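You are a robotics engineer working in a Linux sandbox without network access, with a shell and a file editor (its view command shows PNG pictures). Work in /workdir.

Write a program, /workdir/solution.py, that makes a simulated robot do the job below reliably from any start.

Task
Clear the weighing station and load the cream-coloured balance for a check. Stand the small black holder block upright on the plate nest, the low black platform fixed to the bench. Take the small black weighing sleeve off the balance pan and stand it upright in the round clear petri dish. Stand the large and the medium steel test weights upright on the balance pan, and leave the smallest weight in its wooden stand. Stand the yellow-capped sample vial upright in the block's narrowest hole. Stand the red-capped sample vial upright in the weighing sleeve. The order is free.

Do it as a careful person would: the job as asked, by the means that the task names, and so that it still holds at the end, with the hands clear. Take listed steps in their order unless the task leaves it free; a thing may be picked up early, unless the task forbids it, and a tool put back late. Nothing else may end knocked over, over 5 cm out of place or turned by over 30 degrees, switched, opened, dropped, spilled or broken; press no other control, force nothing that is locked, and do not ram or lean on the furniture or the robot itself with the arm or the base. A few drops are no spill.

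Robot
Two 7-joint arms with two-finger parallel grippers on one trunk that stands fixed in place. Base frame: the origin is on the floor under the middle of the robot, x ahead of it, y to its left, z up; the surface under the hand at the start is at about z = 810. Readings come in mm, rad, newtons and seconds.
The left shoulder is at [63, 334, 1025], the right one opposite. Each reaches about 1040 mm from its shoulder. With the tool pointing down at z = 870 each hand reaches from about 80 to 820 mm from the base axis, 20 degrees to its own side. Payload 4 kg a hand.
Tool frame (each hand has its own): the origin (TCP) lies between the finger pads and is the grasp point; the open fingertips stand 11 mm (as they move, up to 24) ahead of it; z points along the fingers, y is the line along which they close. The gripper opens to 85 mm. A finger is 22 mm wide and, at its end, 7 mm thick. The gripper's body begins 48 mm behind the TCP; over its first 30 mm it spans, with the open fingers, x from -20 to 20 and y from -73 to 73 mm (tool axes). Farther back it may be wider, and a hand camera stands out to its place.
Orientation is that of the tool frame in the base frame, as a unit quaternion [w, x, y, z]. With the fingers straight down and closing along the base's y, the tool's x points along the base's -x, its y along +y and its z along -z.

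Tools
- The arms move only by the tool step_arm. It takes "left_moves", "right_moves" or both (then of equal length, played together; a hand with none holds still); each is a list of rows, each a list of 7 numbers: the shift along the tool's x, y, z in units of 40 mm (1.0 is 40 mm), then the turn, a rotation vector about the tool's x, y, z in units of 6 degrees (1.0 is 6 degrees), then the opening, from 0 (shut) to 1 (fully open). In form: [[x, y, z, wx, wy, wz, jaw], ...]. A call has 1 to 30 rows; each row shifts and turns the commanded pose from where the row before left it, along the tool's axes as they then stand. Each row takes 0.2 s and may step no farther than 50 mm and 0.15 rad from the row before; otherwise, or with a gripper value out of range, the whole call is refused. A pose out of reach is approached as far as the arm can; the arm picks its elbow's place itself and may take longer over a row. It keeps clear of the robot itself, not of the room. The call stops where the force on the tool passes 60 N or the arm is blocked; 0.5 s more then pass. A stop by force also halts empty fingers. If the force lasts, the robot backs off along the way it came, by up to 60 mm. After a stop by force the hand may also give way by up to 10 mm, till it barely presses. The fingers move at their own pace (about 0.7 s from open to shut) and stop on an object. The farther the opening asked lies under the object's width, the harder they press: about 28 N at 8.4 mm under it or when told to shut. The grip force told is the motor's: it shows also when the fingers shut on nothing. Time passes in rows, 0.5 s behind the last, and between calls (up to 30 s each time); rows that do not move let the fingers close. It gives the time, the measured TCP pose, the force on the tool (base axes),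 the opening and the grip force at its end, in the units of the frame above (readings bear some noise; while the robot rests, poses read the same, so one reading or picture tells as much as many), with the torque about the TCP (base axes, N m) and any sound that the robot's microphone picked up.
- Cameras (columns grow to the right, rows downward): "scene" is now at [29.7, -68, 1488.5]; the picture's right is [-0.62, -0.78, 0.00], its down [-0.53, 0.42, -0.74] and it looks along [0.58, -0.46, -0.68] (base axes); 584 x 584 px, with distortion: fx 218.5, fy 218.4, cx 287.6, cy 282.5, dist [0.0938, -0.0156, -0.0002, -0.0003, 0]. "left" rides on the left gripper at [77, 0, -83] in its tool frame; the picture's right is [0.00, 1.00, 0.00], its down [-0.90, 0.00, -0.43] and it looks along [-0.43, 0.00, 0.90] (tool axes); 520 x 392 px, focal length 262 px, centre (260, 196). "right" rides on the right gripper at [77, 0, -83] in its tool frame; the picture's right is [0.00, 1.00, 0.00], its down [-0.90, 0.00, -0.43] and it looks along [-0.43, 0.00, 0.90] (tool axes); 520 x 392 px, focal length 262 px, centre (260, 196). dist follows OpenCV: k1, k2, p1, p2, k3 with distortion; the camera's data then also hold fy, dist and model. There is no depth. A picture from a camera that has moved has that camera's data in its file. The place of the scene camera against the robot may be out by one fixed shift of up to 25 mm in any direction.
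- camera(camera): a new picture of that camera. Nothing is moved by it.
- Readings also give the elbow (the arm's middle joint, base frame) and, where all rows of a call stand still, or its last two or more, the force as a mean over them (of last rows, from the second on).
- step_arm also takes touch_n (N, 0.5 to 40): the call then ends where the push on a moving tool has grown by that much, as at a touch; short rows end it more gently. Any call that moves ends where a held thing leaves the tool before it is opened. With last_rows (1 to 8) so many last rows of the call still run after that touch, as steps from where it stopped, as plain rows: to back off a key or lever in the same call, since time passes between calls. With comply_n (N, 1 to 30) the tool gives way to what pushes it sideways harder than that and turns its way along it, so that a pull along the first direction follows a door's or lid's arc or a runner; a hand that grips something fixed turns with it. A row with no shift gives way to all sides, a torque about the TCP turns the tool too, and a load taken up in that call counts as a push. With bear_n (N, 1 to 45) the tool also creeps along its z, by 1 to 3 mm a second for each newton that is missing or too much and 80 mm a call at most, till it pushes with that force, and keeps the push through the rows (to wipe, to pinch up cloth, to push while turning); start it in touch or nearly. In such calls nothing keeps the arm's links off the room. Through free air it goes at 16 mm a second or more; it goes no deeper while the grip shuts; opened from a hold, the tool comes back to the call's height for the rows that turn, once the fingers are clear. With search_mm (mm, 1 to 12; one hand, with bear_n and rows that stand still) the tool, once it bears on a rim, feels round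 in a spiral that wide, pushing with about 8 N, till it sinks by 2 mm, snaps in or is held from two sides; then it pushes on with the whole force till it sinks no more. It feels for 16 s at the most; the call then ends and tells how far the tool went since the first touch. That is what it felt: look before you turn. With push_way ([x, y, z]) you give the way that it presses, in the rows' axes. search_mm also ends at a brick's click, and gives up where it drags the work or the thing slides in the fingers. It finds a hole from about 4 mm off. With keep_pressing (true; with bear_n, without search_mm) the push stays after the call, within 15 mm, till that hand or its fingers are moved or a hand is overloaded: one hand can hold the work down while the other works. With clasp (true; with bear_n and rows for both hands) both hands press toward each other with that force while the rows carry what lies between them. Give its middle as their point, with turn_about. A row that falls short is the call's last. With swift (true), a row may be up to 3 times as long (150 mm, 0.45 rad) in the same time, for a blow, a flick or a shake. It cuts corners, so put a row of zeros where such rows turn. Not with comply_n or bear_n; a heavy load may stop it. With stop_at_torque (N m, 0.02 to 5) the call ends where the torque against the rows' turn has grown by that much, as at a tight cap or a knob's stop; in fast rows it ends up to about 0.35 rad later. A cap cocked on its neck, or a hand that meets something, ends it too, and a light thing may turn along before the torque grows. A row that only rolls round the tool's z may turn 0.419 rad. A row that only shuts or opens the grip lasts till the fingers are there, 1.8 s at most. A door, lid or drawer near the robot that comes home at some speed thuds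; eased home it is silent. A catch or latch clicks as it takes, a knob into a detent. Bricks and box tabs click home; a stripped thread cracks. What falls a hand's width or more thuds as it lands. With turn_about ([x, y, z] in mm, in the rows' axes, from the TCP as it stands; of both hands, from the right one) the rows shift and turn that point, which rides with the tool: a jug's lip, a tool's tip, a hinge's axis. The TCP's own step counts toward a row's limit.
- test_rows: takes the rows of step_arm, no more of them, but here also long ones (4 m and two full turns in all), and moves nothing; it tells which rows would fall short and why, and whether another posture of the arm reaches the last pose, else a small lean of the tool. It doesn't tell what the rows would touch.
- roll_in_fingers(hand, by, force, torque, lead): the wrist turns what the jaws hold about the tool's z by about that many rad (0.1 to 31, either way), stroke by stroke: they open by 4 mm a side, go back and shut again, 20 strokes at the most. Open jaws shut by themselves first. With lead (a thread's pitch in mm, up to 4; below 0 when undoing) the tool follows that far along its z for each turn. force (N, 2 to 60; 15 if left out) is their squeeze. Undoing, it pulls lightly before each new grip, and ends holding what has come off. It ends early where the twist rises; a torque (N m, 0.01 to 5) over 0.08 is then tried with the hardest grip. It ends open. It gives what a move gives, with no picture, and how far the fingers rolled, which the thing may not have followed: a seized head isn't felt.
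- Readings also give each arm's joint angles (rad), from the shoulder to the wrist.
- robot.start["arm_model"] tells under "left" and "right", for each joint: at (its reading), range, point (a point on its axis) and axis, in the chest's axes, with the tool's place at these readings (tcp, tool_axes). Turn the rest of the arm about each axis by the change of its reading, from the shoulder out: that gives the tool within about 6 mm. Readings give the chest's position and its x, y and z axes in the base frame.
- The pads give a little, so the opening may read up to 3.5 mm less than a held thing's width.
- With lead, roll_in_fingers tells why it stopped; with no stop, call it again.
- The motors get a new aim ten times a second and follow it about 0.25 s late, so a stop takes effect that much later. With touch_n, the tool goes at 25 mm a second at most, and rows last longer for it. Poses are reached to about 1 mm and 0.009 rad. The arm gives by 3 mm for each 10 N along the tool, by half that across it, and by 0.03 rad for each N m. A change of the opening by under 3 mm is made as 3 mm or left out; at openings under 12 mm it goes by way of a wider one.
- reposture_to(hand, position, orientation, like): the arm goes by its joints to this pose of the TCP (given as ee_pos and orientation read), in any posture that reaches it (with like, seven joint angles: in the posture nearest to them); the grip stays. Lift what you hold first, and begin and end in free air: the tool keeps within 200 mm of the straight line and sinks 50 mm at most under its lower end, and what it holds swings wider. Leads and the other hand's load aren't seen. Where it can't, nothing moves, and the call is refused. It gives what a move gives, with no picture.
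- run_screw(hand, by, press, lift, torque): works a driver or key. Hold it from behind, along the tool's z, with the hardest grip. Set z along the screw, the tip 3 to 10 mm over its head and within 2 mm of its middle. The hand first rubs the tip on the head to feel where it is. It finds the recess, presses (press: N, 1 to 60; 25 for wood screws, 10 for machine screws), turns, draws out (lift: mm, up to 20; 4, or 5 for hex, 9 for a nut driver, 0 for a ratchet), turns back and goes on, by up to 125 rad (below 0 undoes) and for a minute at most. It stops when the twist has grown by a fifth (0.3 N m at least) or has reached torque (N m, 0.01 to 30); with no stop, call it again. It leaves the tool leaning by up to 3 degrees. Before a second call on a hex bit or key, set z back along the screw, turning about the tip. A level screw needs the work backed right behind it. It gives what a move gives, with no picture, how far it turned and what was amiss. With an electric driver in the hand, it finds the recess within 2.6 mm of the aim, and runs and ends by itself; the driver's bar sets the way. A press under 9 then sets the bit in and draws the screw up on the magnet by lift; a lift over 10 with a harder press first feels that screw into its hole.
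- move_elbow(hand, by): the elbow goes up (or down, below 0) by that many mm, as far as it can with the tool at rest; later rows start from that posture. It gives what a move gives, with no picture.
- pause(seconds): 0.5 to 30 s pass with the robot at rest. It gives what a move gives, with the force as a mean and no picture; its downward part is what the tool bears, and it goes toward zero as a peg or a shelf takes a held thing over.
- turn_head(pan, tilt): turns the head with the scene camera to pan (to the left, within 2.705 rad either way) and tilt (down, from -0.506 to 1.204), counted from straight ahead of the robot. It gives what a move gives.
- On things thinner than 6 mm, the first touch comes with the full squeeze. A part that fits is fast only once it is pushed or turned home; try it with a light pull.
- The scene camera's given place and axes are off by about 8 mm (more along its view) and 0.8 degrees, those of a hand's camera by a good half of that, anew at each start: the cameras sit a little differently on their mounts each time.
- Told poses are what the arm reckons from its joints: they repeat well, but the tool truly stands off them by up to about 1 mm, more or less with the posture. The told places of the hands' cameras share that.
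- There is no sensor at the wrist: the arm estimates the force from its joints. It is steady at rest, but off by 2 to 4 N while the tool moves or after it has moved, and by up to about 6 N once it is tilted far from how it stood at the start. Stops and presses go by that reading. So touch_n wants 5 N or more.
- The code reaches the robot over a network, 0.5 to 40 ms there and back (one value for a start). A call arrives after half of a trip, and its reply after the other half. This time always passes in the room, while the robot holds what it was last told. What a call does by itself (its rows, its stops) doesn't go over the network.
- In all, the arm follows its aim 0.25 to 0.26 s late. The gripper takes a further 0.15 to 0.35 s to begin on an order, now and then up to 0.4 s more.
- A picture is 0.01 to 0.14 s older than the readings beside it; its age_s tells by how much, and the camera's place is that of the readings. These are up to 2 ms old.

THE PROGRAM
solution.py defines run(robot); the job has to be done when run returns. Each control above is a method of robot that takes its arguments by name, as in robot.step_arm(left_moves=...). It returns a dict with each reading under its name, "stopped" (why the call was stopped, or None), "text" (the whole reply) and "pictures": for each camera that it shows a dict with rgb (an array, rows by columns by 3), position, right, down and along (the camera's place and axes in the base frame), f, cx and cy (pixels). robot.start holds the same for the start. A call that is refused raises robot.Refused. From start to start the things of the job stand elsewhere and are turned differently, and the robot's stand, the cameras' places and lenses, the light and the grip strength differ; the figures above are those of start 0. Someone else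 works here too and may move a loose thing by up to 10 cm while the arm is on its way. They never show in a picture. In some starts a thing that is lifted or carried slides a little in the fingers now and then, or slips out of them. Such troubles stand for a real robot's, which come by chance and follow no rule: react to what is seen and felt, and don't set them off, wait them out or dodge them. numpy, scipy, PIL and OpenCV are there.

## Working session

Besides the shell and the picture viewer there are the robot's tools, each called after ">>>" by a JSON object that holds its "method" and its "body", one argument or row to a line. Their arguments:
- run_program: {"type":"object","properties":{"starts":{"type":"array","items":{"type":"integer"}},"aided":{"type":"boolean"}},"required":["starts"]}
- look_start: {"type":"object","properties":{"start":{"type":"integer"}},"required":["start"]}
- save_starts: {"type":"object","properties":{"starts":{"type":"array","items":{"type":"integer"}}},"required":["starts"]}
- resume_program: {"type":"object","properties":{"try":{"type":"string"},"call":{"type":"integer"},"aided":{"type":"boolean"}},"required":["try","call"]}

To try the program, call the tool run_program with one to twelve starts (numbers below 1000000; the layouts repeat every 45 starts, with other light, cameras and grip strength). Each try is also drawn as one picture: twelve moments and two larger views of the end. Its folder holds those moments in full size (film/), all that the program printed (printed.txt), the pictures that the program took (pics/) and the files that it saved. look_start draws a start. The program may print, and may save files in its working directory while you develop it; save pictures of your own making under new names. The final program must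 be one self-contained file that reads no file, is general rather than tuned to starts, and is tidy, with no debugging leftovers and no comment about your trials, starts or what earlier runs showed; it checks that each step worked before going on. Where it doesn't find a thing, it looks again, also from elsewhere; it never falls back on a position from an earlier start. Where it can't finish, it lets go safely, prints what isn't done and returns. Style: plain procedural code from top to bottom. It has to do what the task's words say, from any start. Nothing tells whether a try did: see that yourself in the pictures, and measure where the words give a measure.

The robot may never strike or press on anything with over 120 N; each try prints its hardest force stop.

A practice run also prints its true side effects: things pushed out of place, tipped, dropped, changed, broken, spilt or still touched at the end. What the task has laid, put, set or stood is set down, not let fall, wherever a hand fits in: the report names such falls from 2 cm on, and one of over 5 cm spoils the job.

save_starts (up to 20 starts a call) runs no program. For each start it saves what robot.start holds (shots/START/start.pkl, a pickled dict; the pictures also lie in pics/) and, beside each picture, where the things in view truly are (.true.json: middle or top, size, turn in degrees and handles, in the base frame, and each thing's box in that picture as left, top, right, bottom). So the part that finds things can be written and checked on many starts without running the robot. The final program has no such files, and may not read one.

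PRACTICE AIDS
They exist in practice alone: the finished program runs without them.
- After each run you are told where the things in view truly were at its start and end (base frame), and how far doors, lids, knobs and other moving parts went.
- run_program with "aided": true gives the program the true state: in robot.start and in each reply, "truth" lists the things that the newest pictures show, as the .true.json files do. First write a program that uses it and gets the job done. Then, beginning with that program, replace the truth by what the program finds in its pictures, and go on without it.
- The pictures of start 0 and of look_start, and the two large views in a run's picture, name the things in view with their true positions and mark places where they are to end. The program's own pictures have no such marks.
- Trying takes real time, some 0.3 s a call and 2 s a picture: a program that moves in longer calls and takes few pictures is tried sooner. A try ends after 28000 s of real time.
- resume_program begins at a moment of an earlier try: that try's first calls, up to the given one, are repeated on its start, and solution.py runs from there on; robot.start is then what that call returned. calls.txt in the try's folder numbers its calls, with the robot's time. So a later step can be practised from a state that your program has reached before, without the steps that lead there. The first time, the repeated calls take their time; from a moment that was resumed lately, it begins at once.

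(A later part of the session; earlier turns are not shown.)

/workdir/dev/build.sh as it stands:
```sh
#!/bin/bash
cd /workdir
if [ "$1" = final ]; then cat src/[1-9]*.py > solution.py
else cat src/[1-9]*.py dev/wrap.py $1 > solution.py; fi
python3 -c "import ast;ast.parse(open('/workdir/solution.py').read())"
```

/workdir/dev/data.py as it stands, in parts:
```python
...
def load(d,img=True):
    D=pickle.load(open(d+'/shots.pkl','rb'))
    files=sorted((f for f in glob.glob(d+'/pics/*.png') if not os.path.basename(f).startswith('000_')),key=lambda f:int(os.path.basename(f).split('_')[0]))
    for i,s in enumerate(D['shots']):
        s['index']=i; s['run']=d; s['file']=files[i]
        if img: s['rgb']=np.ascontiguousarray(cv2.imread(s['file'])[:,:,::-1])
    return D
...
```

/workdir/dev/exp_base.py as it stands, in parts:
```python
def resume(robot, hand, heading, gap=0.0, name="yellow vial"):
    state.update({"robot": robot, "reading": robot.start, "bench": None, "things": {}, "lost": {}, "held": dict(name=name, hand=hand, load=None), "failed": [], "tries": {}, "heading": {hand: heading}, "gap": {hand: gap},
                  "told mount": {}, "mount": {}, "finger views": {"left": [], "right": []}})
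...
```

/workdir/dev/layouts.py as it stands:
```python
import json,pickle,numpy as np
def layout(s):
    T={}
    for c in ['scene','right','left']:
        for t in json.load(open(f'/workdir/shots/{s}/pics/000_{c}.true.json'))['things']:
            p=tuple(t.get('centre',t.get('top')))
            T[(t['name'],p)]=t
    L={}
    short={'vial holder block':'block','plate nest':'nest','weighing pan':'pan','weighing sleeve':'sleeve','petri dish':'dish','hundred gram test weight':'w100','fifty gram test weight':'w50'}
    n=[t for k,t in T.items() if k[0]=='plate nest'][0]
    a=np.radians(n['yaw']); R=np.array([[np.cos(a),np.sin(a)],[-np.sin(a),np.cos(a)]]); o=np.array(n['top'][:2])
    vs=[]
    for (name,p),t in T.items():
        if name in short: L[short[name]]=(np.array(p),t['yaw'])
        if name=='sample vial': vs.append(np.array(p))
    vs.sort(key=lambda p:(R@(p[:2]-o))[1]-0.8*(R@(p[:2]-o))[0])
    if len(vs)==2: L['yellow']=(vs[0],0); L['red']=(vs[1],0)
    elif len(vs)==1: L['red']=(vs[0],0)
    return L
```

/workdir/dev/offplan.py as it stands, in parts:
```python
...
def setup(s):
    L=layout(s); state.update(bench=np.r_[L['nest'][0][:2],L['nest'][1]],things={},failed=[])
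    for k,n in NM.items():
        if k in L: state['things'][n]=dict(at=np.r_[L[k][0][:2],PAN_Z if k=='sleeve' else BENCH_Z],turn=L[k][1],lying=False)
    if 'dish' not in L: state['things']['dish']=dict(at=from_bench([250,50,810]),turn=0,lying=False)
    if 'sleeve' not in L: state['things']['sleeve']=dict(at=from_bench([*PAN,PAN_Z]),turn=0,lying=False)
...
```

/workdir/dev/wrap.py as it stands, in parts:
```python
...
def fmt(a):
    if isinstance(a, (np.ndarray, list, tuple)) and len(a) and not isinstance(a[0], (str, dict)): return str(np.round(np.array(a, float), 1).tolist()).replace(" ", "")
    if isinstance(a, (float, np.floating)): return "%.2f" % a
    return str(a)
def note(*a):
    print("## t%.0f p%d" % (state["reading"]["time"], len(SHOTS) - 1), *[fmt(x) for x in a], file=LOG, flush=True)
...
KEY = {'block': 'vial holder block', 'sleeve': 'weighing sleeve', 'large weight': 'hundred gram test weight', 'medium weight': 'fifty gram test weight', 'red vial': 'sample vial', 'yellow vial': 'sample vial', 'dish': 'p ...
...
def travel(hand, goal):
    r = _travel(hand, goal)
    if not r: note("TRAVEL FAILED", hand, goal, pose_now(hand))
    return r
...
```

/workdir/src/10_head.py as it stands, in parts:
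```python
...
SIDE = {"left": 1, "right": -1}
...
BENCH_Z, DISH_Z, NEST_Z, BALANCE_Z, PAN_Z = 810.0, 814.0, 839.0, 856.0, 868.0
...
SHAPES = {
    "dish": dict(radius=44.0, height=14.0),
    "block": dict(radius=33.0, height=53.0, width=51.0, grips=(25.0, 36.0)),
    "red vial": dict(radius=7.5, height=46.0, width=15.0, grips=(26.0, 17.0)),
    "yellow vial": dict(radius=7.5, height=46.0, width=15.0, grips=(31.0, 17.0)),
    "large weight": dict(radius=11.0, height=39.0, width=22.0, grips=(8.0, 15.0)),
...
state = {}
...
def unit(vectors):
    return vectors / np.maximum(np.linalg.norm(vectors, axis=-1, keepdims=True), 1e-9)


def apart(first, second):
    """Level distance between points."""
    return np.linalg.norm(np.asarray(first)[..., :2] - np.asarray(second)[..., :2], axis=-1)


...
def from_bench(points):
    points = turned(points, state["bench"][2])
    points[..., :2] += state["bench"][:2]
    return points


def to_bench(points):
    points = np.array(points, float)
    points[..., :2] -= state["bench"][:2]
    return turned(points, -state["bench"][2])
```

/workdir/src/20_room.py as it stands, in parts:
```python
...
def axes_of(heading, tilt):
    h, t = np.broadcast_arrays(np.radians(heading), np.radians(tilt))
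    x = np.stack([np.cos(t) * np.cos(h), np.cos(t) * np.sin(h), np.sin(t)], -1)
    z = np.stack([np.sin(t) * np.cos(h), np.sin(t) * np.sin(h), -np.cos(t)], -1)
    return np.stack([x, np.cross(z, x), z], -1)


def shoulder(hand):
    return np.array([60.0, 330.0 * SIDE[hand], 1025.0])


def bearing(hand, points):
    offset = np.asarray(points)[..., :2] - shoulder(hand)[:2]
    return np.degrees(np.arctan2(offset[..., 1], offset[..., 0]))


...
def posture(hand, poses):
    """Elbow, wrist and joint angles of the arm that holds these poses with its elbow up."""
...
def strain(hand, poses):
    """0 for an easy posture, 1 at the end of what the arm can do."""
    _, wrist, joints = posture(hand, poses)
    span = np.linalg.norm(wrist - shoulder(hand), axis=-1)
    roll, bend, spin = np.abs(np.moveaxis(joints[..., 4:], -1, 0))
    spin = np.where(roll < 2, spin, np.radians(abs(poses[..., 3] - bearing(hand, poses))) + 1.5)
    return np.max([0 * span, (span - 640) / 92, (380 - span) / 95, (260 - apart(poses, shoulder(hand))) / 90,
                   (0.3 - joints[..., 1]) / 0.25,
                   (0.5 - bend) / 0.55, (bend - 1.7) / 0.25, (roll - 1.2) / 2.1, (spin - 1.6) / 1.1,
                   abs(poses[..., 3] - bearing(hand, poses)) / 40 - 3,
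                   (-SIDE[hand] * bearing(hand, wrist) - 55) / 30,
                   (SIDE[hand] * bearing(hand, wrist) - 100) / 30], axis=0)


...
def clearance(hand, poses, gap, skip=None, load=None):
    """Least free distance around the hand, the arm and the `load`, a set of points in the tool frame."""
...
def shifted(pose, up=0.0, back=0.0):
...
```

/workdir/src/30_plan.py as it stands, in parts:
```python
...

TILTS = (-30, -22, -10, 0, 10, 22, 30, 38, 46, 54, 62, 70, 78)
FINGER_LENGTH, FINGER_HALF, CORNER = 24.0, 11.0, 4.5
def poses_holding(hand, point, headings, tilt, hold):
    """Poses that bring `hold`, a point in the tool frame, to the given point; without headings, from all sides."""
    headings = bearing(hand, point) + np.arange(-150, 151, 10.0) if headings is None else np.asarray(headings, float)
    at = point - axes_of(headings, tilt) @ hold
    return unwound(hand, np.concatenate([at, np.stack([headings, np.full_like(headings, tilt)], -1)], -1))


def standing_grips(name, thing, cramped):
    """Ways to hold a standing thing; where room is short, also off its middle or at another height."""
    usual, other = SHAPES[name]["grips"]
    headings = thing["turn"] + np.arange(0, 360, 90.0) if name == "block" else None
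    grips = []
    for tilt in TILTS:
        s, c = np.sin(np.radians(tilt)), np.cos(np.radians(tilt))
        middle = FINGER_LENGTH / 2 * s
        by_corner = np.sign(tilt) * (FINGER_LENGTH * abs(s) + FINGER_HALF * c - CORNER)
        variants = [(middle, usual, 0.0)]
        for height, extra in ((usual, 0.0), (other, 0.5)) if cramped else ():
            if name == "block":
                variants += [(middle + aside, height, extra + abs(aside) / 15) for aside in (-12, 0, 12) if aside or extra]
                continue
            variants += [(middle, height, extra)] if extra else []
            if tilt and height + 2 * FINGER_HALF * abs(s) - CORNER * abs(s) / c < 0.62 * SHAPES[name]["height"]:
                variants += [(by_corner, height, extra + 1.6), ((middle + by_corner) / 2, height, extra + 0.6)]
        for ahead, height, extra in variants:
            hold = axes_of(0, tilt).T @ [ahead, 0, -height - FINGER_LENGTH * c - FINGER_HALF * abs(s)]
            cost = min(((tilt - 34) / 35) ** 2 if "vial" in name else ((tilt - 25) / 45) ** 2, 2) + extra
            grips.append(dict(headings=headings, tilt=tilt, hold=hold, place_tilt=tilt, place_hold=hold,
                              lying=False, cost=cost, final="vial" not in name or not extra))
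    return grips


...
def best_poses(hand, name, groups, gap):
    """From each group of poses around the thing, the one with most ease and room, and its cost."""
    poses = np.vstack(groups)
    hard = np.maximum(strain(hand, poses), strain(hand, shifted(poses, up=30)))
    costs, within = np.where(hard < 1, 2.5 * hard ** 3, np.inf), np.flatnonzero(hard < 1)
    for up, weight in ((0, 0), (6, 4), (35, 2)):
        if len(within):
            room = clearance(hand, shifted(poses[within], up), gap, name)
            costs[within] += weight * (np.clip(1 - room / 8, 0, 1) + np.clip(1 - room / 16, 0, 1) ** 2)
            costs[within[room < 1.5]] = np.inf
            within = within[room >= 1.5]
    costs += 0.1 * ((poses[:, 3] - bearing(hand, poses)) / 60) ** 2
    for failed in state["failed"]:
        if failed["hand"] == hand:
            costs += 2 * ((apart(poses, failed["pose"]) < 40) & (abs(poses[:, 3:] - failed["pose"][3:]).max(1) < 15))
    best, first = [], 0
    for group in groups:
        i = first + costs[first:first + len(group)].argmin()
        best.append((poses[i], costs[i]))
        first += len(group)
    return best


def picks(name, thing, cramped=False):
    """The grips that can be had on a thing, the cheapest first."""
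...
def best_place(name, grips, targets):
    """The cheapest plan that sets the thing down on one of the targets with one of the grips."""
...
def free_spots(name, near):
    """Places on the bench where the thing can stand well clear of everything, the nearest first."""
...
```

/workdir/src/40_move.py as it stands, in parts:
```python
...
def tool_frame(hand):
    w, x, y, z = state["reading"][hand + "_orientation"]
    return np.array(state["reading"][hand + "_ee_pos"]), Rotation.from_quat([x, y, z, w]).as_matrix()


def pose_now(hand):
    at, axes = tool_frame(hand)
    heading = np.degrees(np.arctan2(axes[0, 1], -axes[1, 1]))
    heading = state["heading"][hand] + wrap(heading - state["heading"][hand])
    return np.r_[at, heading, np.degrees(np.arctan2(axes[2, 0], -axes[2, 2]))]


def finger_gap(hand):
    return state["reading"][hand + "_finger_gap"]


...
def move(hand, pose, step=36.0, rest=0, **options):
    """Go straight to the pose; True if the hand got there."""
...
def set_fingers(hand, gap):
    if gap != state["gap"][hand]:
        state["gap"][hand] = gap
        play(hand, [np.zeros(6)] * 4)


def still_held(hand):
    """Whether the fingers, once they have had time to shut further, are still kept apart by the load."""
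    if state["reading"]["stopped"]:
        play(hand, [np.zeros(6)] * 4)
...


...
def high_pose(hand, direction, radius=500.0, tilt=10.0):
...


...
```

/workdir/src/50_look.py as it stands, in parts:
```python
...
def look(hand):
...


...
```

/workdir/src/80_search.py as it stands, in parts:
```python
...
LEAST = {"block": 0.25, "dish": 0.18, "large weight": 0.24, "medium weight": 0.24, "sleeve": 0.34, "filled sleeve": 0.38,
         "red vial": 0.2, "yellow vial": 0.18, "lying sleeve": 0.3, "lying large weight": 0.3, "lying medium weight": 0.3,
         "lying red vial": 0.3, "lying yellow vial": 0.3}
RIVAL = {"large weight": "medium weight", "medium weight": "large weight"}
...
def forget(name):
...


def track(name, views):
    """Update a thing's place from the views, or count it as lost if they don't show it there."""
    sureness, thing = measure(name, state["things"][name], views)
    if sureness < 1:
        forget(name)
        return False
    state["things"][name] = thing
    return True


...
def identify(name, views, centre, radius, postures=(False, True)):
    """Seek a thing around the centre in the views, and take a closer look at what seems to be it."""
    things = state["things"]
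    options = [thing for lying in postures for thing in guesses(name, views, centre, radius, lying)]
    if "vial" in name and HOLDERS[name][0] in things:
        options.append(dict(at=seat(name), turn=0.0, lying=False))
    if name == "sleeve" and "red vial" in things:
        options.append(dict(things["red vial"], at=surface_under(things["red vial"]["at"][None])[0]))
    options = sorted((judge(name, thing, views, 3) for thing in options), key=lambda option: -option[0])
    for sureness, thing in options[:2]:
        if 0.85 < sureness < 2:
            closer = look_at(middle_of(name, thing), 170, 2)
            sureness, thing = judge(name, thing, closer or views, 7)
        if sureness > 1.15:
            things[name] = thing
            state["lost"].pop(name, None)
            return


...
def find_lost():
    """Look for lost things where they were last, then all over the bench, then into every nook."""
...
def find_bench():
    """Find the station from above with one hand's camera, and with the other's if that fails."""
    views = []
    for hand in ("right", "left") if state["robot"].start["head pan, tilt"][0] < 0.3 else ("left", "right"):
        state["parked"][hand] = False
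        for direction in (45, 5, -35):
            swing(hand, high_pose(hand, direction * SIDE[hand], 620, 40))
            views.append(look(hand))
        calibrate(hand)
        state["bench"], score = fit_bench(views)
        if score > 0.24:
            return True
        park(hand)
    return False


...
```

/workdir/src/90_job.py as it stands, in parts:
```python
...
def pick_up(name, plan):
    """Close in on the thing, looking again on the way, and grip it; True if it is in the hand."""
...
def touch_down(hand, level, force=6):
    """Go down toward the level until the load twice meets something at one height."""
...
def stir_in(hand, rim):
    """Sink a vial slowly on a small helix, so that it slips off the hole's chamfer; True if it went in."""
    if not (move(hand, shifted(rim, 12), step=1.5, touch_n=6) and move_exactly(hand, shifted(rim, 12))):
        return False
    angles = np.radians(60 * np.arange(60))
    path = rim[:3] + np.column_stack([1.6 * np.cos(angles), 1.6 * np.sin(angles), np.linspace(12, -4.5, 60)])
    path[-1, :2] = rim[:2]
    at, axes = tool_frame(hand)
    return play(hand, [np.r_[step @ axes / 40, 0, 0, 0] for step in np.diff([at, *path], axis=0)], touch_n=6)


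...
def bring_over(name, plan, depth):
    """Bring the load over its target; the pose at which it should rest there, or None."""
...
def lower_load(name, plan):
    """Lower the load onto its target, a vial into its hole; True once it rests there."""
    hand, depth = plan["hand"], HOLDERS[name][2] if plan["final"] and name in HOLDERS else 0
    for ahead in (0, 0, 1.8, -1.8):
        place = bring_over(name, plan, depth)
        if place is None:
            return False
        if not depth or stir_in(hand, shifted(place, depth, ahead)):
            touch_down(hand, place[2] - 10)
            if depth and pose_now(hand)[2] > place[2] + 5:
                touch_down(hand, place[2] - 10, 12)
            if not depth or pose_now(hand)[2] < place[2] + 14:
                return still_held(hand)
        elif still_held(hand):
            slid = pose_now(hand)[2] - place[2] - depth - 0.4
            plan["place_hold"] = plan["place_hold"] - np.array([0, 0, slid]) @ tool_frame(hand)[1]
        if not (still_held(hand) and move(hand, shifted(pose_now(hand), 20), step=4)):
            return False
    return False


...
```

```bash
cd /workdir; grep -h -A1 'straighten_arm' runs/01[056]*/log.txt | grep -v '^##' | grep -v '^--' | cut -c1-150; cat > /tmp/exp1.py <<'E'
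exec_base = None
E
cat dev/exp_base.py | head -4 > /tmp/exp1.py; cat >> /tmp/exp1.py <<'E'
def _run(robot):
    h = "left"; resume(robot, h, -43.0, 0.0, "medium weight")
    print(fmt(pose_now(h)), fmt(state["reading"][h + "_joint angles"]))
    b = bearing(h, pose_now(h))
    for radius, z, tilt, sw in [(500, 1200, 10, 0), (620, 1200, 30, 0), (700, 1200, 45, 0), (780, 1200, 60, 0), (850, 1200, 70, 0), (700, 1200, 70, 0), (800, 1200, 80, 0)]:
        pose = high_pose(h, b, radius, tilt); x, y, zz, w = Rotation.from_matrix(axes_of(pose[3], pose[4])).as_quat()
        try:
            state["reading"] = robot.reposture_to(hand=h, position=pose[:3].tolist(), orientation=[w, x, y, zz], like=posture(h, pose)[2].tolist())
            print("OK", radius, tilt, fmt(state["reading"][h + "_joint angles"]), fmt(posture(h, pose)[2]), finger_gap(h), state["reading"]["time"]); break
        except robot.Refused as e: print("refused", radius, tilt, fmt(posture(h, pose)[2]))
E
dev/build.sh /tmp/exp1.py; grep -n -E '^ *(329|330|331)\b' runs/016_start2/calls.txt | cut -c1-150
```

```text
186 repo l 0 t322.6 [474.4,53.0,1200.3] F [-1.7,-1.4,0.1] gap 85.1 0.1 q [0.6,0.3,-0.1,1.0,0.0,1.7,-0.0]  
5 repo l 0 t19.9 [190.0,814.7,1202.0] F [0.4,0.7,0.1] gap 85.3 0.2 q [-1.3,0.4,0.0,0.9,-0.0,1.7,0.0]  
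6 repo l 0 t17.0 [190.2,812.5,1202.2] F [-0.1,0.2,-1.0] gap 85.0 0.1 q [-1.3,0.3,0.0,0.9,-0.0,1.7,0.0]  
682 repo r 0 t971.6 [561.6,-343.1,1199.6] F [0.1,0.5,-1.5] gap 85.0 0.0 q [-0.0,0.4,0.0,0.9,-0.0,1.7,0.0]  
718 repo l 0 t1033.9 [188.0,811.8,1200.5] F [2.3,1.0,-2.0] gap 85.0 0.0 q [-1.3,0.4,-0.0,0.9,0.0,1.7,-0.0]  
43 repo l 0 t78.0 [189.5,812.9,1199.6] F [-0.2,0.5,-0.8] gap 85.2 0.1 q [-1.3,0.3,0.0,0.9,-0.0,1.7,0.0]  
239 repo r 0 t433.5 [402.6,-694.9,1200.4] F [0.9,1.0,0.0] gap 29.3 0.0 q [-0.8,0.3,0.0,1.0,-0.0,1.7,0.0]  
7 repo l 0 t18.0 [192.2,812.1,1201.0] F [1.2,1.1,-2.5] gap 85.0 0.0 q [-1.3,0.3,0.0,1.0,-0.0,1.7,-0.0]  
335 repo r 0 t608.8 [455.7,-636.4,1199.7] F [-0.8,-0.1,-0.3] gap 65.5 0.1 q [-0.6,0.3,0.0,1.0,-0.0,1.7,0.0]  
130 reposture_to REFUSED it found no way there; nothing moved
141 repo r 0 t233.0 [508.7,-111.3,1199.5] F [-0.4,0.9,-1.3] gap 36.1 0.1 q [0.5,0.3,0.0,1.0,-0.0,1.7,0.0]  
254 repo l 0 t433.4 [189.4,809.7,1200.3] F [-1.4,0.1,2.0] gap 29.2 0.1 q [-1.3,0.3,0.1,1.0,-0.0,1.7,0.0]  
331 reposture_to REFUSED it found no way there; nothing moved
336 reposture_to REFUSED it found no way there; nothing moved
341 reposture_to REFUSED it found no way there; nothing moved
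367 reposture_to REFUSED it found no way there; nothing moved
400 repo l 0 t690.3 [408.9,-28.6,1201.7] F [1.2,-1.1,0.6] gap 23.5 0.0 q [0.8,0.3,0.0,0.9,-0.0,1.7,0.0]  
7 repo l 0 t17.4 [188.1,813.4,1200.8] F [1.0,0.2,-0.9] gap 85.0 0.2 q [-1.3,0.4,0.0,0.9,-0.0,1.7,0.0]  
374 repo r 0 t597.8 [439.1,-2.8,1199.6] F [0.6,-0.8,-0.7] gap 85.2 0.0 q [0.7,0.3,-0.0,1.0,0.0,1.7,-0.0]  
125 repo l 0 t229.9 [190.1,813.8,1200.9] F [-1.2,-0.5,-1.2] gap 24.4 0.2 q [-1.3,0.3,0.1,0.9,-0.0,1.7,0.0]  
329:329 550.1 s step_arm
330:330 553.1 s move_elbow
331:331 556.5 s step_arm
```

>>> {"method": "resume_program", "body": {
  "try": "016_start2",
  "call": 330,
  "aided": true
}}

```text
start 2: the program ran to its end; ended at 553 s after 7 calls; force stops 0; side effects: weight tipped; weight is still touched; picture: runs/017_start2/film.png
truly, at the start (base frame, mm): vial holder block middle [807.0, -382.0, 836.0], turned 94.0 degrees; plate nest top [446.0, -716.0, 839.0], turned 0.0 degrees; weighing sleeve top [764.0, -256.0, 871.0], turned -78.0 degrees; petri dish top [724.0, -580.0, 814.0], turned 94.0 degrees; hundred gram test weight middle [396.0, -369.0, 829.0], turned -107.0 degrees; weighing pan top [742.0, -253.0, 868.0], turned 0.0 degrees; fifty gram test weight middle [309.0, -379.0, 825.0], turned 127.0 degrees; sample vial middle [707.0, -869.0, 833.0], turned -20.0 degrees; holder block narrow hole top [794.0, -395.0, 835.0], turned 94.0 degrees; sample vial middle [477.0, -164.0, 833.0], turned -177.0 degrees; vial cap middle [454.0, -193.0, 946.0], turned 165.0 degrees; vial cap middle [434.0, -193.0, 946.0], turned -30.0 degrees; vial cap middle [474.0, -193.0, 946.0], turned -53.0 degrees; vial cap middle [494.0, -193.0, 946.0], turned -58.0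 degrees; vial cap middle [514.0, -193.0, 946.0], turned -89.0 degrees; glass vial middle [454.0, -193.0, 926.0], turned 165.0 degrees
truly, at the end (base frame, mm): vial holder block middle [446.0, -715.0, 865.0], turned 46.0 degrees; plate nest top [446.0, -716.0, 839.0], turned 0.0 degrees; weighing sleeve top [724.0, -579.0, 817.0], turned -118.0 degrees; petri dish top [724.0, -580.0, 814.0], turned 94.0 degrees; hundred gram test weight middle [758.0, -239.0, 887.0], turned -99.0 degrees; weighing pan top [742.0, -253.0, 867.0], turned 0.0 degrees; fifty gram test weight middle [425.0, -8.0, 1184.0], turned -158.0 degrees; sample vial middle [427.0, -714.0, 887.0], turned -112.0 degrees; holder block narrow hole top [427.0, -714.0, 864.0], turned 46.0 degrees; sample vial middle [477.0, -164.0, 833.0], turned -177.0 degrees; vial cap middle [434.0, -193.0, 946.0], turned -30.0 degrees; vial cap middle [454.0, -193.0, 946.0], turned 165.0 degrees; vial cap middle [474.0, -193.0, 946.0], turned -53.0 degrees; emergency stop middle [135.0, -719.0, 899.0], slid to 0.0 (shut 0.0, open 6.0); vial cap middle [494.0, -193.0, 946.0], turned -58.0 degrees; vial cap middle [514.0, -193.0, 946.0], turned -89.0 degrees
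truly, parts that move: rear clamp jaw slides from -1 (shut) to 3 (open) mm: -1.1 at the start, -1.1 to -1.1 on the way, -1.1 at the end; front clamp jaw slides from -1 (shut) to 3 (open) mm: -1.1 at the start, -1.1 to -1.1 on the way, -1.1 at the end; air pump switch turns from 0 (shut) to 90 (open) degrees: 0 at the start, 0 to 0 on the way, 0 at the end; shaker heat dial turns from -60 (shut) to 60 (open) degrees: -60 at the start, -60 to -60 on the way, -60 at the end; shaker run key slides from 0 (shut) to 2 (open) mm: -0 at the start, -0 to -0 on the way, -0 at the end; emergency stop slides from 0 (shut) to 6 (open) mm: 0 at the start, 0 to 0 on the way, 0 at the end
[427.6,-10.0,1200.8,-43.1,10.1] [1.0,0.4,0.4,1.0,3.0,-1.7,-3.0]
refused 500 10 [0.7,0.3,0.0,1.0,-0.0,1.7,-0.0]
refused 620 30 [0.7,0.4,0.0,1.0,0.0,1.2,0.0]
refused 700 45 [0.7,0.4,0.0,1.1,-0.0,0.8,0.0]
refused 780 60 [0.7,0.5,0.0,1.2,-0.0,0.4,0.0]
refused 850 70 [0.7,0.6,0.0,1.1,-0.0,0.2,0.0]
refused 700 70 [0.7,0.3,0.0,1.7,-3.1,0.1,3.1]
refused 800 80 [0.7,0.5,0.0,1.5,-3.1,0.3,3.1]
sim 553 s, cpu 1 s, 0 pictures, tries
```

```bash
cd /workdir; cat dev/exp_base.py | head -4 > /tmp/exp1.py; cat >> /tmp/exp1.py <<'E'
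def _run(robot):
    h = "left"; resume(robot, h, -43.0, 0.0, "medium weight")
    b = bearing(h, pose_now(h))
    for radius, z, tilt, sw in [(620, 1200, 30, 0), (700, 1200, 45, 0), (780, 1200, 60, 0), (850, 1200, 70, 0)]:
        pose = high_pose(h, b, radius, tilt); x, y, zz, w = Rotation.from_matrix(axes_of(pose[3], pose[4])).as_quat()
        print(move(h, pose), fmt(pose_now(h)), fmt(state["reading"][h + "_joint angles"]))
        try:
            state["reading"] = robot.reposture_to(hand=h, position=pose[:3].tolist(), orientation=[w, x, y, zz], like=posture(h, pose)[2].tolist())
            print("OK", radius, tilt, fmt(state["reading"][h + "_joint angles"]), fmt(posture(h, pose)[2]), finger_gap(h), state["reading"]["time"]); break
        except robot.Refused as e: print("refused", radius, tilt, fmt(posture(h, pose)[2]))
E
dev/build.sh /tmp/exp1.py; dev/lg runs/016_start2 1 1 >/dev/null; grep -E '^(36[5-8]|39[89]|400) ' runs/016_start2/log.txt | cut -c1-140;  grep -E '^(12[89]|130|14[01]) ' runs/016_start19/log.txt runs/016_start10/log.txt | cut -c1-170
```

```text
365 step l 9 t617.4 [479.4,598.1,1201.3] F [0.8,-1.2,0.6] gap 31.6 0.0 q [0.1,0.5,1.4,1.0,2.5,-1.8,-2.7]  
366 step l 9 t619.7 [189.1,812.9,1200.8] F [-0.4,-1.0,0.7] gap 31.6 0.1 q [-0.7,0.6,1.4,1.0,2.4,-1.8,-2.7]  
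367 reposture_to REFUSED it found no way there; nothing moved
368 step r 7 t622.5 [430.2,-666.0,1200.0] F [-0.5,-0.4,-0.2] gap 31.6 0.0 q [-0.4,0.4,0.6,1.0,-0.2,1.7,0.2]  
398 step l 8 t672.4 [556.0,282.4,1200.6] F [-0.2,-0.5,0.1] gap 23.5 0.0 q [0.7,0.5,1.3,1.0,2.5,-1.8,-2.7]  
399 step l 8 t675.3 [408.7,-28.6,1201.2] F [0.6,-0.2,0.2] gap 23.5 0.0 q [1.4,0.5,1.2,1.0,2.6,-1.8,-2.8]  
400 repo l 0 t690.3 [408.9,-28.6,1201.7] F [1.2,-1.1,0.6] gap 23.5 0.0 q [0.8,0.3,0.0,0.9,-0.0,1.7,0.0]  
runs/016_start19/log.txt:128 step r 3 t210.2 [760.1,-723.5,875.1] F [1.5,0.4,-0.9] gap 20.1 19.8 q [-0.7,1.0,-0.4,0.9,0.5,0.7,-0.2]  
runs/016_start19/log.txt:129 step r 3 t211.4 [761.0,-724.4,875.2] F [1.4,0.1,-0.3] gap 20.1 19.9 q [-0.7,1.0,-0.4,0.9,0.5,0.7,-0.2]  
runs/016_start19/log.txt:130 step r 26 t216.7 [762.2,-724.9,847.2] F [0.9,0.5,1.8] gap 19.8 19.8 q [-0.7,1.1,-0.4,0.9,0.5,0.7,-0.3] stopped in row 24 (right hand): the fo
runs/016_start19/log.txt:140 step r 1 t229.2 [762.2,-724.3,900.1] F [1.0,0.5,-0.5] gap 28.9 0.1 q [-0.7,1.0,-0.4,0.9,0.4,0.8,-0.2]  
runs/016_start19/log.txt:141 step r 12 t232.9 [351.9,-849.5,938.2] F [1.6,-0.4,-1.2] gap 28.9 0.1 q [-1.6,0.6,-0.7,1.7,0.3,0.5,0.2]  
runs/016_start10/log.txt:129 step r 13 t204.0 [511.0,-113.2,1201.1] F [0.2,0.8,-1.1] gap 85.1 0.1 q [-0.0,0.5,-1.0,0.9,-2.6,-1.7,2.8]  
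runs/016_start10/log.txt:130 reposture_to REFUSED it found no way there; nothing moved
runs/016_start10/log.txt:140 step r 13 t221.5 [508.6,-111.5,1199.7] F [0.4,-0.4,-0.2] gap 36.1 0.0 q [-0.1,0.5,-1.1,0.9,-2.6,-1.7,2.8]  
runs/016_start10/log.txt:141 repo r 0 t233.0 [508.7,-111.3,1199.5] F [-0.4,0.9,-1.3] gap 36.1 0.1 q [0.5,0.3,0.0,1.0,-0.0,1.7,0.0]  
```

>>> {"method": "resume_program", "body": {
  "try": "016_start2",
  "call": 330,
  "aided": true
}}

```text
start 2: the program ran to its end; ended at 558 s after 8 calls; force stops 0; side effects: weight is still touched; picture: runs/018_start2/film.png
truly, at the start (base frame, mm): vial holder block middle [807.0, -382.0, 836.0], turned 94.0 degrees; plate nest top [446.0, -716.0, 839.0], turned 0.0 degrees; weighing sleeve top [764.0, -256.0, 871.0], turned -78.0 degrees; petri dish top [724.0, -580.0, 814.0], turned 94.0 degrees; hundred gram test weight middle [396.0, -369.0, 829.0], turned -107.0 degrees; weighing pan top [742.0, -253.0, 868.0], turned 0.0 degrees; fifty gram test weight middle [309.0, -379.0, 825.0], turned 127.0 degrees; sample vial middle [707.0, -869.0, 833.0], turned -20.0 degrees; holder block narrow hole top [794.0, -395.0, 835.0], turned 94.0 degrees; sample vial middle [477.0, -164.0, 833.0], turned -177.0 degrees; vial cap middle [454.0, -193.0, 946.0], turned 165.0 degrees; vial cap middle [434.0, -193.0, 946.0], turned -30.0 degrees; vial cap middle [474.0, -193.0, 946.0], turned -53.0 degrees; vial cap middle [494.0, -193.0, 946.0], turned -58.0 degrees; vial cap middle [514.0, -193.0, 946.0], turned -89.0 degrees; glass vial middle [454.0, -193.0, 926.0], turned 165.0 degrees
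truly, at the end (base frame, mm): vial holder block middle [446.0, -715.0, 865.0], turned 46.0 degrees; plate nest top [446.0, -716.0, 839.0], turned 0.0 degrees; weighing sleeve top [724.0, -579.0, 817.0], turned -118.0 degrees; petri dish top [724.0, -580.0, 814.0], turned 94.0 degrees; hundred gram test weight middle [758.0, -239.0, 887.0], turned -99.0 degrees; weighing pan top [742.0, -253.0, 867.0], turned 0.0 degrees; fifty gram test weight middle [693.0, -257.0, 1189.0], turned -164.0 degrees; sample vial middle [427.0, -714.0, 887.0], turned -112.0 degrees; holder block narrow hole top [427.0, -714.0, 864.0], turned 46.0 degrees; sample vial middle [477.0, -164.0, 833.0], turned -177.0 degrees; vial cap middle [534.0, -253.0, 946.0], turned 109.0 degrees; vial cap middle [534.0, -233.0, 946.0], turned -165.0 degrees; vial cap middle [534.0, -213.0, 946.0], turned -136.0 degrees; vial cap middle [534.0, -193.0, 946.0], turned -114.0 degrees; vial cap middle [514.0, -253.0, 946.0], turned -166.0 degrees; vial cap middle [514.0, -193.0, 946.0], turned -89.0 degrees
truly, parts that move: emergency stop slides from 0 (shut) to 6 (open) mm: 0 at the start, 0 to 0 on the way, 0 at the end
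True [514.8,-91.4,1199.6,-42.7,29.8] [1.2,0.4,0.9,1.0,2.7,-1.3,-2.9]
refused 620 30 [0.7,0.4,0.0,1.0,0.0,1.2,0.0]
True [573.6,-145.3,1199.9,-43.1,45.0] [1.3,0.5,0.9,1.2,2.5,-0.9,-2.7]
refused 700 45 [0.7,0.4,0.0,1.1,-0.0,0.8,0.0]
True [632.9,-199.6,1200.5,-42.7,59.8] [1.2,0.6,0.8,1.2,2.2,-0.5,-2.5]
refused 780 60 [0.7,0.5,0.0,1.2,-0.0,0.4,0.0]
True [683.0,-248.2,1199.4,-42.8,70.5] [1.0,0.7,0.5,1.1,2.0,-0.3,-2.3]
refused 850 70 [0.7,0.6,0.0,1.1,-0.0,0.2,0.0]
sim 558 s, cpu 1 s, 0 pictures, tries
```

```bash
cd /workdir; cat dev/offplan.py; python3 - <<'E'
p='src/20_room.py'; s=open(p).read()
s=s.replace('''    _, wrist, joints = posture(hand, poses)
    span = np.linalg.norm(wrist - shoulder(hand), axis=-1)
''','''    elbow, wrist, joints = posture(hand, poses)
    span, line = np.linalg.norm(wrist - shoulder(hand), axis=-1), unit(wrist - shoulder(hand))
    hand_angle, forearm_angle = (np.arccos(np.clip((unit(part) * line).sum(-1), -1, 1)) for part in (poses[..., :3] - wrist, wrist - elbow))
    least_bend = hand_angle - forearm_angle  # wherever the elbow swings; at 0 the wrist may flip over
''')
s=s.replace("(0.5 - bend) / 0.55,","(0.5 - least_bend) / 0.55,")
open(p,'w').write(s)
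E
time python3 dev/offplan.py "range(45)" 2>&1 | cut -c1-220
```

```text
import sys,time; sys.path.insert(0,'/workdir/dev')
from layouts import layout
exec(''.join(open('/workdir/src/'+f).read() for f in ['10_head.py','20_room.py','30_plan.py']))
np.set_printoptions(suppress=True,precision=1,linewidth=200)
NM={'block':'block','sleeve':'sleeve','w100':'large weight','w50':'medium weight','yellow':'yellow vial','red':'red vial','dish':'dish'}
def setup(s):
    L=layout(s); state.update(bench=np.r_[L['nest'][0][:2],L['nest'][1]],things={},failed=[])
    for k,n in NM.items():
        if k in L: state['things'][n]=dict(at=np.r_[L[k][0][:2],PAN_Z if k=='sleeve' else BENCH_Z],turn=L[k][1],lying=False)
    if 'dish' not in L: state['things']['dish']=dict(at=from_bench([250,50,810]),turn=0,lying=False)
    if 'sleeve' not in L: state['things']['sleeve']=dict(at=from_bench([*PAN,PAN_Z]),turn=0,lying=False)
if __name__=='__main__':
  for s in eval(sys.argv[1]):
    setup(s); T=state['things']; out=[]; t0=time.time(); state['tries']={n:0 for n in SHAPES}
    for _ in range(12):
        n,p=next_carry()
        if n is None: break
        th=T.pop(n); load=(corners_of(n,th)-p['pick'][:3])@axes_of(*p['pick'][3:])
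        r=route(p['hand'],shifted(p['pick'],15),shifted(p['place'],50),SHAPES[n]['width'],load)
        if p['cost']>2.5 or r is None: out.append(f"{n[:3]}:{p['hand'][0]}{p['pick'][4]:.0f}/{p['cost']:.1f}"+('' if p['final'] else 'R')+(' NOROUTE' if r is None else ''))
        T[n]=dict(at=p['target'],turn=th['turn']+p['place'][3]-p['pick'][3],lying=False)
    out+=['FAIL '+n for n in T if not in_place(n)]
    if out: print(s,int(state['bench'][2]),' '.join(out),'%.0fs'%(time.time()-t0),flush=True)
1 45 yel:r30/2.7 1s
2 0 red:l38/8.8R 3s
3 45 blo:l38/3.6R 3s
5 45 blo:l38/3.3R 2s
7 45 blo:l38/3.7R 2s
10 45 blo:r10/3.9 3s
14 0 blo:r-22/3.6 2s
15 45 blo:l46/3.7R 3s
16 90 red:l30/3.3 1s
17 0 red:r22/2.7 1s
18 0 red:r22/2.7 1s
19 0 med:r-22/2.9 1s
21 45 blo:l38/3.3R yel:r62/3.2 3s
26 0 red:r22/2.5 1s
27 45 blo:l22/3.2R yel:r62/4.3 3s
29 45 med:r-22/4.0 1s
39 45 red:r54/2.8 blo:r10/5.7 FAIL yellow vial 2s
41 45 blo:l10/3.6R 2s
42 45 yel:l70/9.2R red:l30/15.2R 8s
real	1m8.250s
user	1m8.233s
sys	0m0.144s
```

```bash
cd /workdir; cat > /tmp/t.py <<'E'
exec(open('/workdir/dev/offplan.py').read().split("if __name__")[0])
for s,n in ((39,'yellow vial'),(42,'red vial'),(2,'red vial'),(42,'yellow vial')):
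    setup(s); th=state['things'][n]; print(s,n,th['at'],to_bench(th['at']),[ (h,int(apart(th['at'],shoulder(h)))) for h in SIDE], 'bench',state['bench'])
    rows=[]
    for h in SIDE:
        for g in standing_grips(n,th,True):
            P=poses_holding(h,th['at'],bearing(h,th['at'])+np.arange(-150,151,5.),g['tilt'],g['hold']); st=np.maximum(strain(h,P),strain(h,shifted(P,30))); c=np.min([clearance(h,shifted(P,u),24,n) for u in (0,6,35)],0)
            for p,a,b in zip(P,st,c):
                if a<1.15 and b>-14: rows.append((round(b,1),round(a,2),h,p[3:].round(0).tolist(),round(g['cost'],1)))
    rows.sort(key=lambda r:-r[0]+30*max(r[1]-0.97,0))
    for r in rows[:8]: print('   ',*r)
E
python3 /tmp/t.py | sed 's/np.float[0-9]*//g'
```

```text
39 yellow vial [1096. -234.  810.] [ 263.  -175.4  810. ] [('left', 1179), ('right', 1040)] bench [ 786. -296.   45.]
    3.8 1.07 right [15.0, 70.0] 3.2
    2.0 1.12 right [15.0, 70.0] 2.2
    -3.0 1.01 right [15.0, 78.0] 3.7
    -1.5 1.09 right [15.0, 78.0] 1.6
    -3.0 1.06 right [15.0, 78.0] 2.7
    -3.0 1.11 right [15.0, 78.0] 2.1
    -3.0 1.11 right [20.0, 78.0] 3.7
    -11.3 1.01 right [10.0, 70.0] 3.2
42 red vial [537. 223. 810.] [141.4 493.6 810. ] [('left', 488), ('right', 730)] bench [ 786. -226.   45.]
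    2.9 0.0 left [57.0, -30.0] 4.1
    2.9 0.72 left [-123.0, 30.0] 2.1
    2.6 0.0 left [62.0, -30.0] 4.1
    2.6 0.69 left [-118.0, 30.0] 2.1
    2.3 0.0 left [62.0, -22.0] 4.1
    2.3 0.6 left [-118.0, 22.0] 2.2
    1.4 0.72 left [-113.0, 38.0] 2.1
    1.3 0.0 left [67.0, -30.0] 4.1
2 red vial [ 477. -164.  810.] [ 31. 552. 810.] [('left', 646), ('right', 448)] bench [ 446. -716.    0.]
    6.8 0.25 left [-90.0, 38.0] 2.1
    6.8 0.54 left [-90.0, 46.0] 2.2
    6.7 0.48 left [90.0, -30.0] 4.1
    6.5 0.48 left [90.0, -22.0] 4.1
    6.4 0.83 right [-88.0, 38.0] 2.1
    6.4 0.87 right [-88.0, 46.0] 2.2
    6.3 0.0 right [92.0, -30.0] 4.1
    6.6 0.98 left [-90.0, 62.0] 2.7
42 yellow vial [1030.  -14.  810.] [322.4 -22.6 810. ] [('left', 1029), ('right', 1020)] bench [ 786. -226.   45.]
    18.2 1.08 right [3.0, 62.0] 2.7
    16.4 1.14 right [3.0, 62.0] 1.7
    8.0 1.03 right [3.0, 70.0] 1.1
    4.9 0.95 left [-30.0, 70.0] 3.2
    4.0 0.99 right [3.0, 70.0] 2.2
    2.8 0.94 right [3.0, 70.0] 3.2
    5.6 1.09 right [-2.0, 78.0] 1.6
    2.8 1.0 right [8.0, 62.0] 2.7
```

View /workdir/runs/016_start42/film.png

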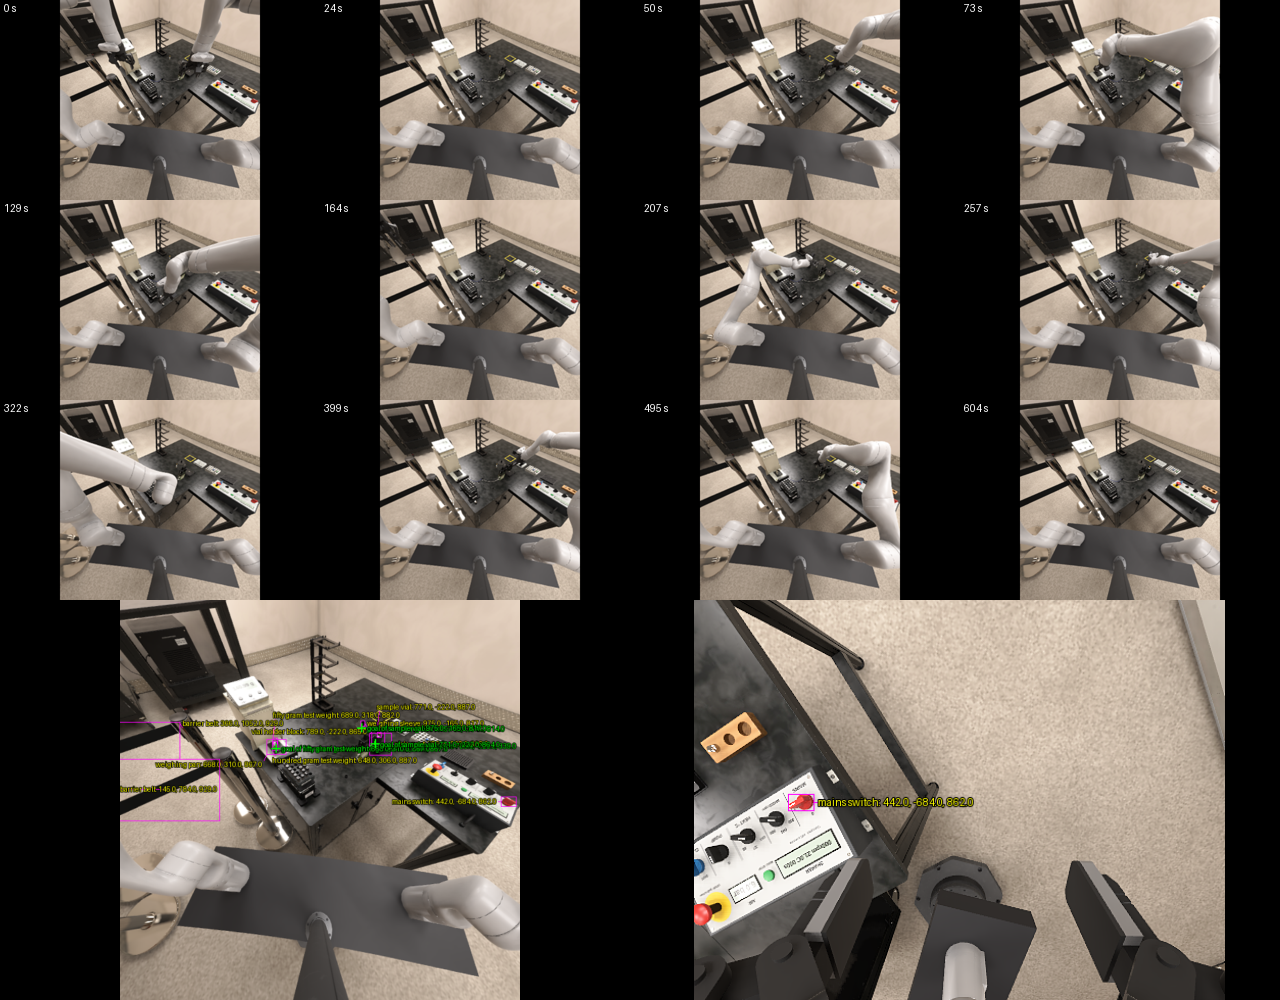

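```bash
cd /workdir; cat > /tmp/t.py <<'E'
exec(open('/workdir/dev/offplan.py').read().split("if __name__")[0])
import pickle
st=pickle.load(open('/workdir/shots/39/start.pkl','rb')); am=st['arm_model']['right']
for j in am['joints'] if 'joints' in am else am: print(j)
s,n=39,'yellow vial'; setup(s); th=state['things'][n]; h='right'
for tilt in range(66,84,2):
    sn,c=np.sin(np.radians(tilt)),np.cos(np.radians(tilt)); out=[]
    for height in (17,24,31):
        hold=axes_of(0,tilt).T@[FINGER_LENGTH*sn+11*c-4.5,0,-height-FINGER_LENGTH*c-11*sn]
        P=poses_holding(h,th['at'],np.arange(0,25,1.),tilt,hold); _,w,_=posture(h,P); span=np.linalg.norm(w-shoulder(h),axis=1); cl=clearance(h,P,24,n)
        ok=span<734.5
        out.append((height,)+((P[ok][cl[ok].argmax(),3],round(cl[ok].max(),1),round(span[ok][cl[ok].argmax()],1)) if ok.any() else ()))
    print(tilt,out)
E
python3 /tmp/t.py | sed 's/np.float[0-9]*//g' | cut -c1-250
```

```text
at
range
point
axis
slides
tcp
tool_axes
66 [(17,), (24,), (31,)]
68 [(17, (6.99999999999999), (-22.2), (734.5)), (24, (8.000000000000004), (-15.5), (734.2)), (31, (9.000000000000004), (-8.7), (734.1))]
70 [(17, (10.999999999999993), (-8.8), (733.7)), (24, (11.999999999999998), (-2.0), (733.9)), (31, (13.000000000000002), (4.3), (734.2))]
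72 [(17, (13.999999999999996), (-2.3), (734.4)), (24, (13.999999999999996), (1.1), (733.7)), (31, (14.999999999999993), (6.8), (734.2))]
74 [(17, (14.999999999999986), (0.5), (734.1)), (24, (14.999999999999986), (2.6), (733.2)), (31, (15.999999999999986), (8.1), (733.8))]
76 [(17, (15.000000000000004), (0.4), (733.1)), (24, (16.0), (5.2), (733.5)), (31, (17.000000000000014), (10.1), (734.2))]
78 [(17, (15.00000000000001), (-3.0), (732.7)), (24, (16.0), (4.0), (733.0)), (31, (17.000000000000007), (9.7), (733.6))]
80 [(17, (15.000000000000014), (-7.6), (732.8)), (24, (16.00000000000001), (-0.6), (733.1)), (31, (17.000000000000007), (6.4), (733.5))]
82 [(17, (14.999999999999996), (-15.7), (733.6)), (24, (15.999999999999986), (-7.9), (733.7)), (31, (16.999999999999993), (0.1), (734.0))]
```

```bash
cd /workdir; python3 - <<'E'
def sub(p,*pairs):
    s=open(p).read()
    for a,b in pairs:
        assert s.count(a)==1,(p,a,s.count(a)); s=s.replace(a,b)
    open(p,'w').write(s)
sub('src/20_room.py',("(span - 640) / 92","(span - 640) / 94.5"))
sub('src/30_plan.py',("62, 70, 78)","62, 68, 74)"),
("for height, extra in ((usual, 0.0), (other, 0.5)) if cramped else ():","for height, extra in ((usual, 0.0), ((usual + other) / 2, 0.3), (other, 0.5)) if cramped else ():"),
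("< 0.62 * SHAPES","< 0.66 * SHAPES"),
("np.where(hard < 1, 2.5 * hard ** 3, np.inf)","np.where(hard < 1, 2.5 * hard ** 3 + 30 * np.maximum(hard - 0.9, 0), np.inf)"),
('''            costs[within[room < 1.5]] = np.inf
            within = within[room >= 1.5]
''','''            costs[within] += np.where(room < -1, np.inf, 3 * np.maximum(1.5 - room, 0))
            within = within[room >= -1]
'''))
sub('src/80_search.py',("if 0.85 < sureness < 2:","if sureness > 0.85 and (sureness < 2 or thing[\"lying\"]):"),
('"lying sleeve": 0.3, "lying large weight": 0.3, "lying medium weight": 0.3,\n         "lying red vial": 0.3, "lying yellow vial": 0.3}','"lying sleeve": 0.27, "lying large weight": 0.34, "lying medium weight": 0.34,\n         "lying red vial": 0.33, "lying yellow vial": 0.33}'))
sub('src/90_job.py',('''        views.append(look(hand))
        if not (track(name, views[-1:]) and track(name, views)):
            return False
''','''        views.append(look(hand))
        if not (planned["lying"] or track(name, views[-1:]) and track(name, views)):
            return False
'''),
("[1.6 * np.cos(angles), 1.6 * np.sin(angles),","[1.8 * np.cos(angles), 1.8 * np.sin(angles),"),
('''    for ahead in (0, 0, 1.8, -1.8):
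        place = bring_over(name, plan, depth)
''','''    misses = 0
    while misses < 2:
        place = bring_over(name, plan, depth)
'''),
("stir_in(hand, shifted(place, depth, ahead))","stir_in(hand, shifted(place, depth))"),
('''                return still_held(hand)
        elif still_held(hand):
            slid = pose_now(hand)[2] - place[2] - depth - 0.4
            plan["place_hold"] = plan["place_hold"] - np.array([0, 0, slid]) @ tool_frame(hand)[1]
''','''                return still_held(hand)
        slid = max(pose_now(hand)[2] - place[2] - depth - 0.4, 0)
        plan["place_hold"] = plan["place_hold"] - np.array([0, 0, slid]) @ tool_frame(hand)[1]
        misses += 0.5 if slid > 2 else 1
'''),
('''        track(name, views)
        if plan["final"] and''','''        if plan["lying"]:
            forget(name)
        else:
            track(name, views)
        if plan["final"] and'''))
E
time python3 dev/offplan.py "range(45)" 2>&1 | cut -c1-220
```

```text
1 45 yel:r30/2.6 1s
2 0 red:l30/8.6R 3s
3 45 blo:l38/3.6R 2s
5 45 blo:l38/3.3R 1s
7 45 blo:l38/3.7R 1s
10 45 blo:r10/3.8 2s
14 0 blo:r-22/4.7 1s
15 45 blo:l46/3.6R 3s
16 90 red:l30/3.0 1s
17 0 red:r-30/2.9 1s
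18 0 red:r-30/3.2 1s
19 0 red:r30/2.5 med:r-22/2.9 1s
21 45 blo:l38/3.3R yel:r62/3.0 3s
26 0 red:r-30/2.7 1s
27 45 blo:l22/3.2R yel:l54/4.7R 3s
29 45 med:r-22/4.0 1s
39 45 yel:r74/15.0R red:r54/2.7 blo:r10/5.5 2s
41 45 blo:l10/3.6R 2s
42 45 yel:l68/8.4R red:l30/14.9R 8s
real	1m2.725s
user	1m2.702s
sys	0m0.179s
```

```bash
cd /workdir; cat > dev/exp_lay.py <<'E'

_find_everything = find_everything
def find_everything():
    _find_everything(); seed = int(abs(state["bench"][0]) + abs(state["bench"][1]) + abs(state["things"]["dish"]["at"][0])); rng = np.random.default_rng(seed)
    for name in [LAY[i] for i in rng.permutation(len(LAY))[:3]]:
        if name not in state["things"]: continue
        G = [dict(g, place_tilt=g["tilt"] - 90, final=False) for g in picks(name, state["things"][name]) if 54 <= g["tilt"] <= 70]
        if not G: continue
        r, hh = SHAPES[name]["radius"], SHAPES[name]["height"]
        for g in G: g["place_hold"] = g["hold"] + axes_of(0, g["tilt"]).T @ [0, 0, hh / 2] + axes_of(0, g["place_tilt"]).T @ [0, 0, -r - 12]
        free = free_spots(name, from_bench([100, 280, 0])); plan = best_place(name, G, list(free[rng.permutation(min(len(free), 24))[:2]]))
        if not np.isfinite(plan["cost"]) or not pick_up(name, plan): note("skip", name); continue
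        h = plan["hand"]; place = plan["place"] + [0, 0, 0, rng.uniform(-90, 90), 0]
        if strain(h, place) > 0.9 or clearance(h, place[None], 30)[0] < 3: place = plan["place"]
        if not travel(h, shifted(place, 25)): note("no way", name)
        touch_down(h, place[2] - 30); set_fingers(h, plan["gap"]); state["held"] = None; move(h, shifted(pose_now(h), 35), step=8)
        v = look(h); t = min([t for t in v["truth"] if t["name"] == KEY[name]], key=lambda t: apart(t.get("centre", t.get("top")), v["at"]))
        note("laid", name, t); p = np.array(t.get("centre", t.get("top")), float)
        state["things"][name] = dict(at=np.r_[p[:2], BENCH_Z], turn=0, lying=True); forget(name); find_lost()
LAY = ["sleeve", "red vial", "yellow vial", "large weight", "medium weight"]
E
dev/build.sh dev/exp_lay.py
```

```text
(no output)
```

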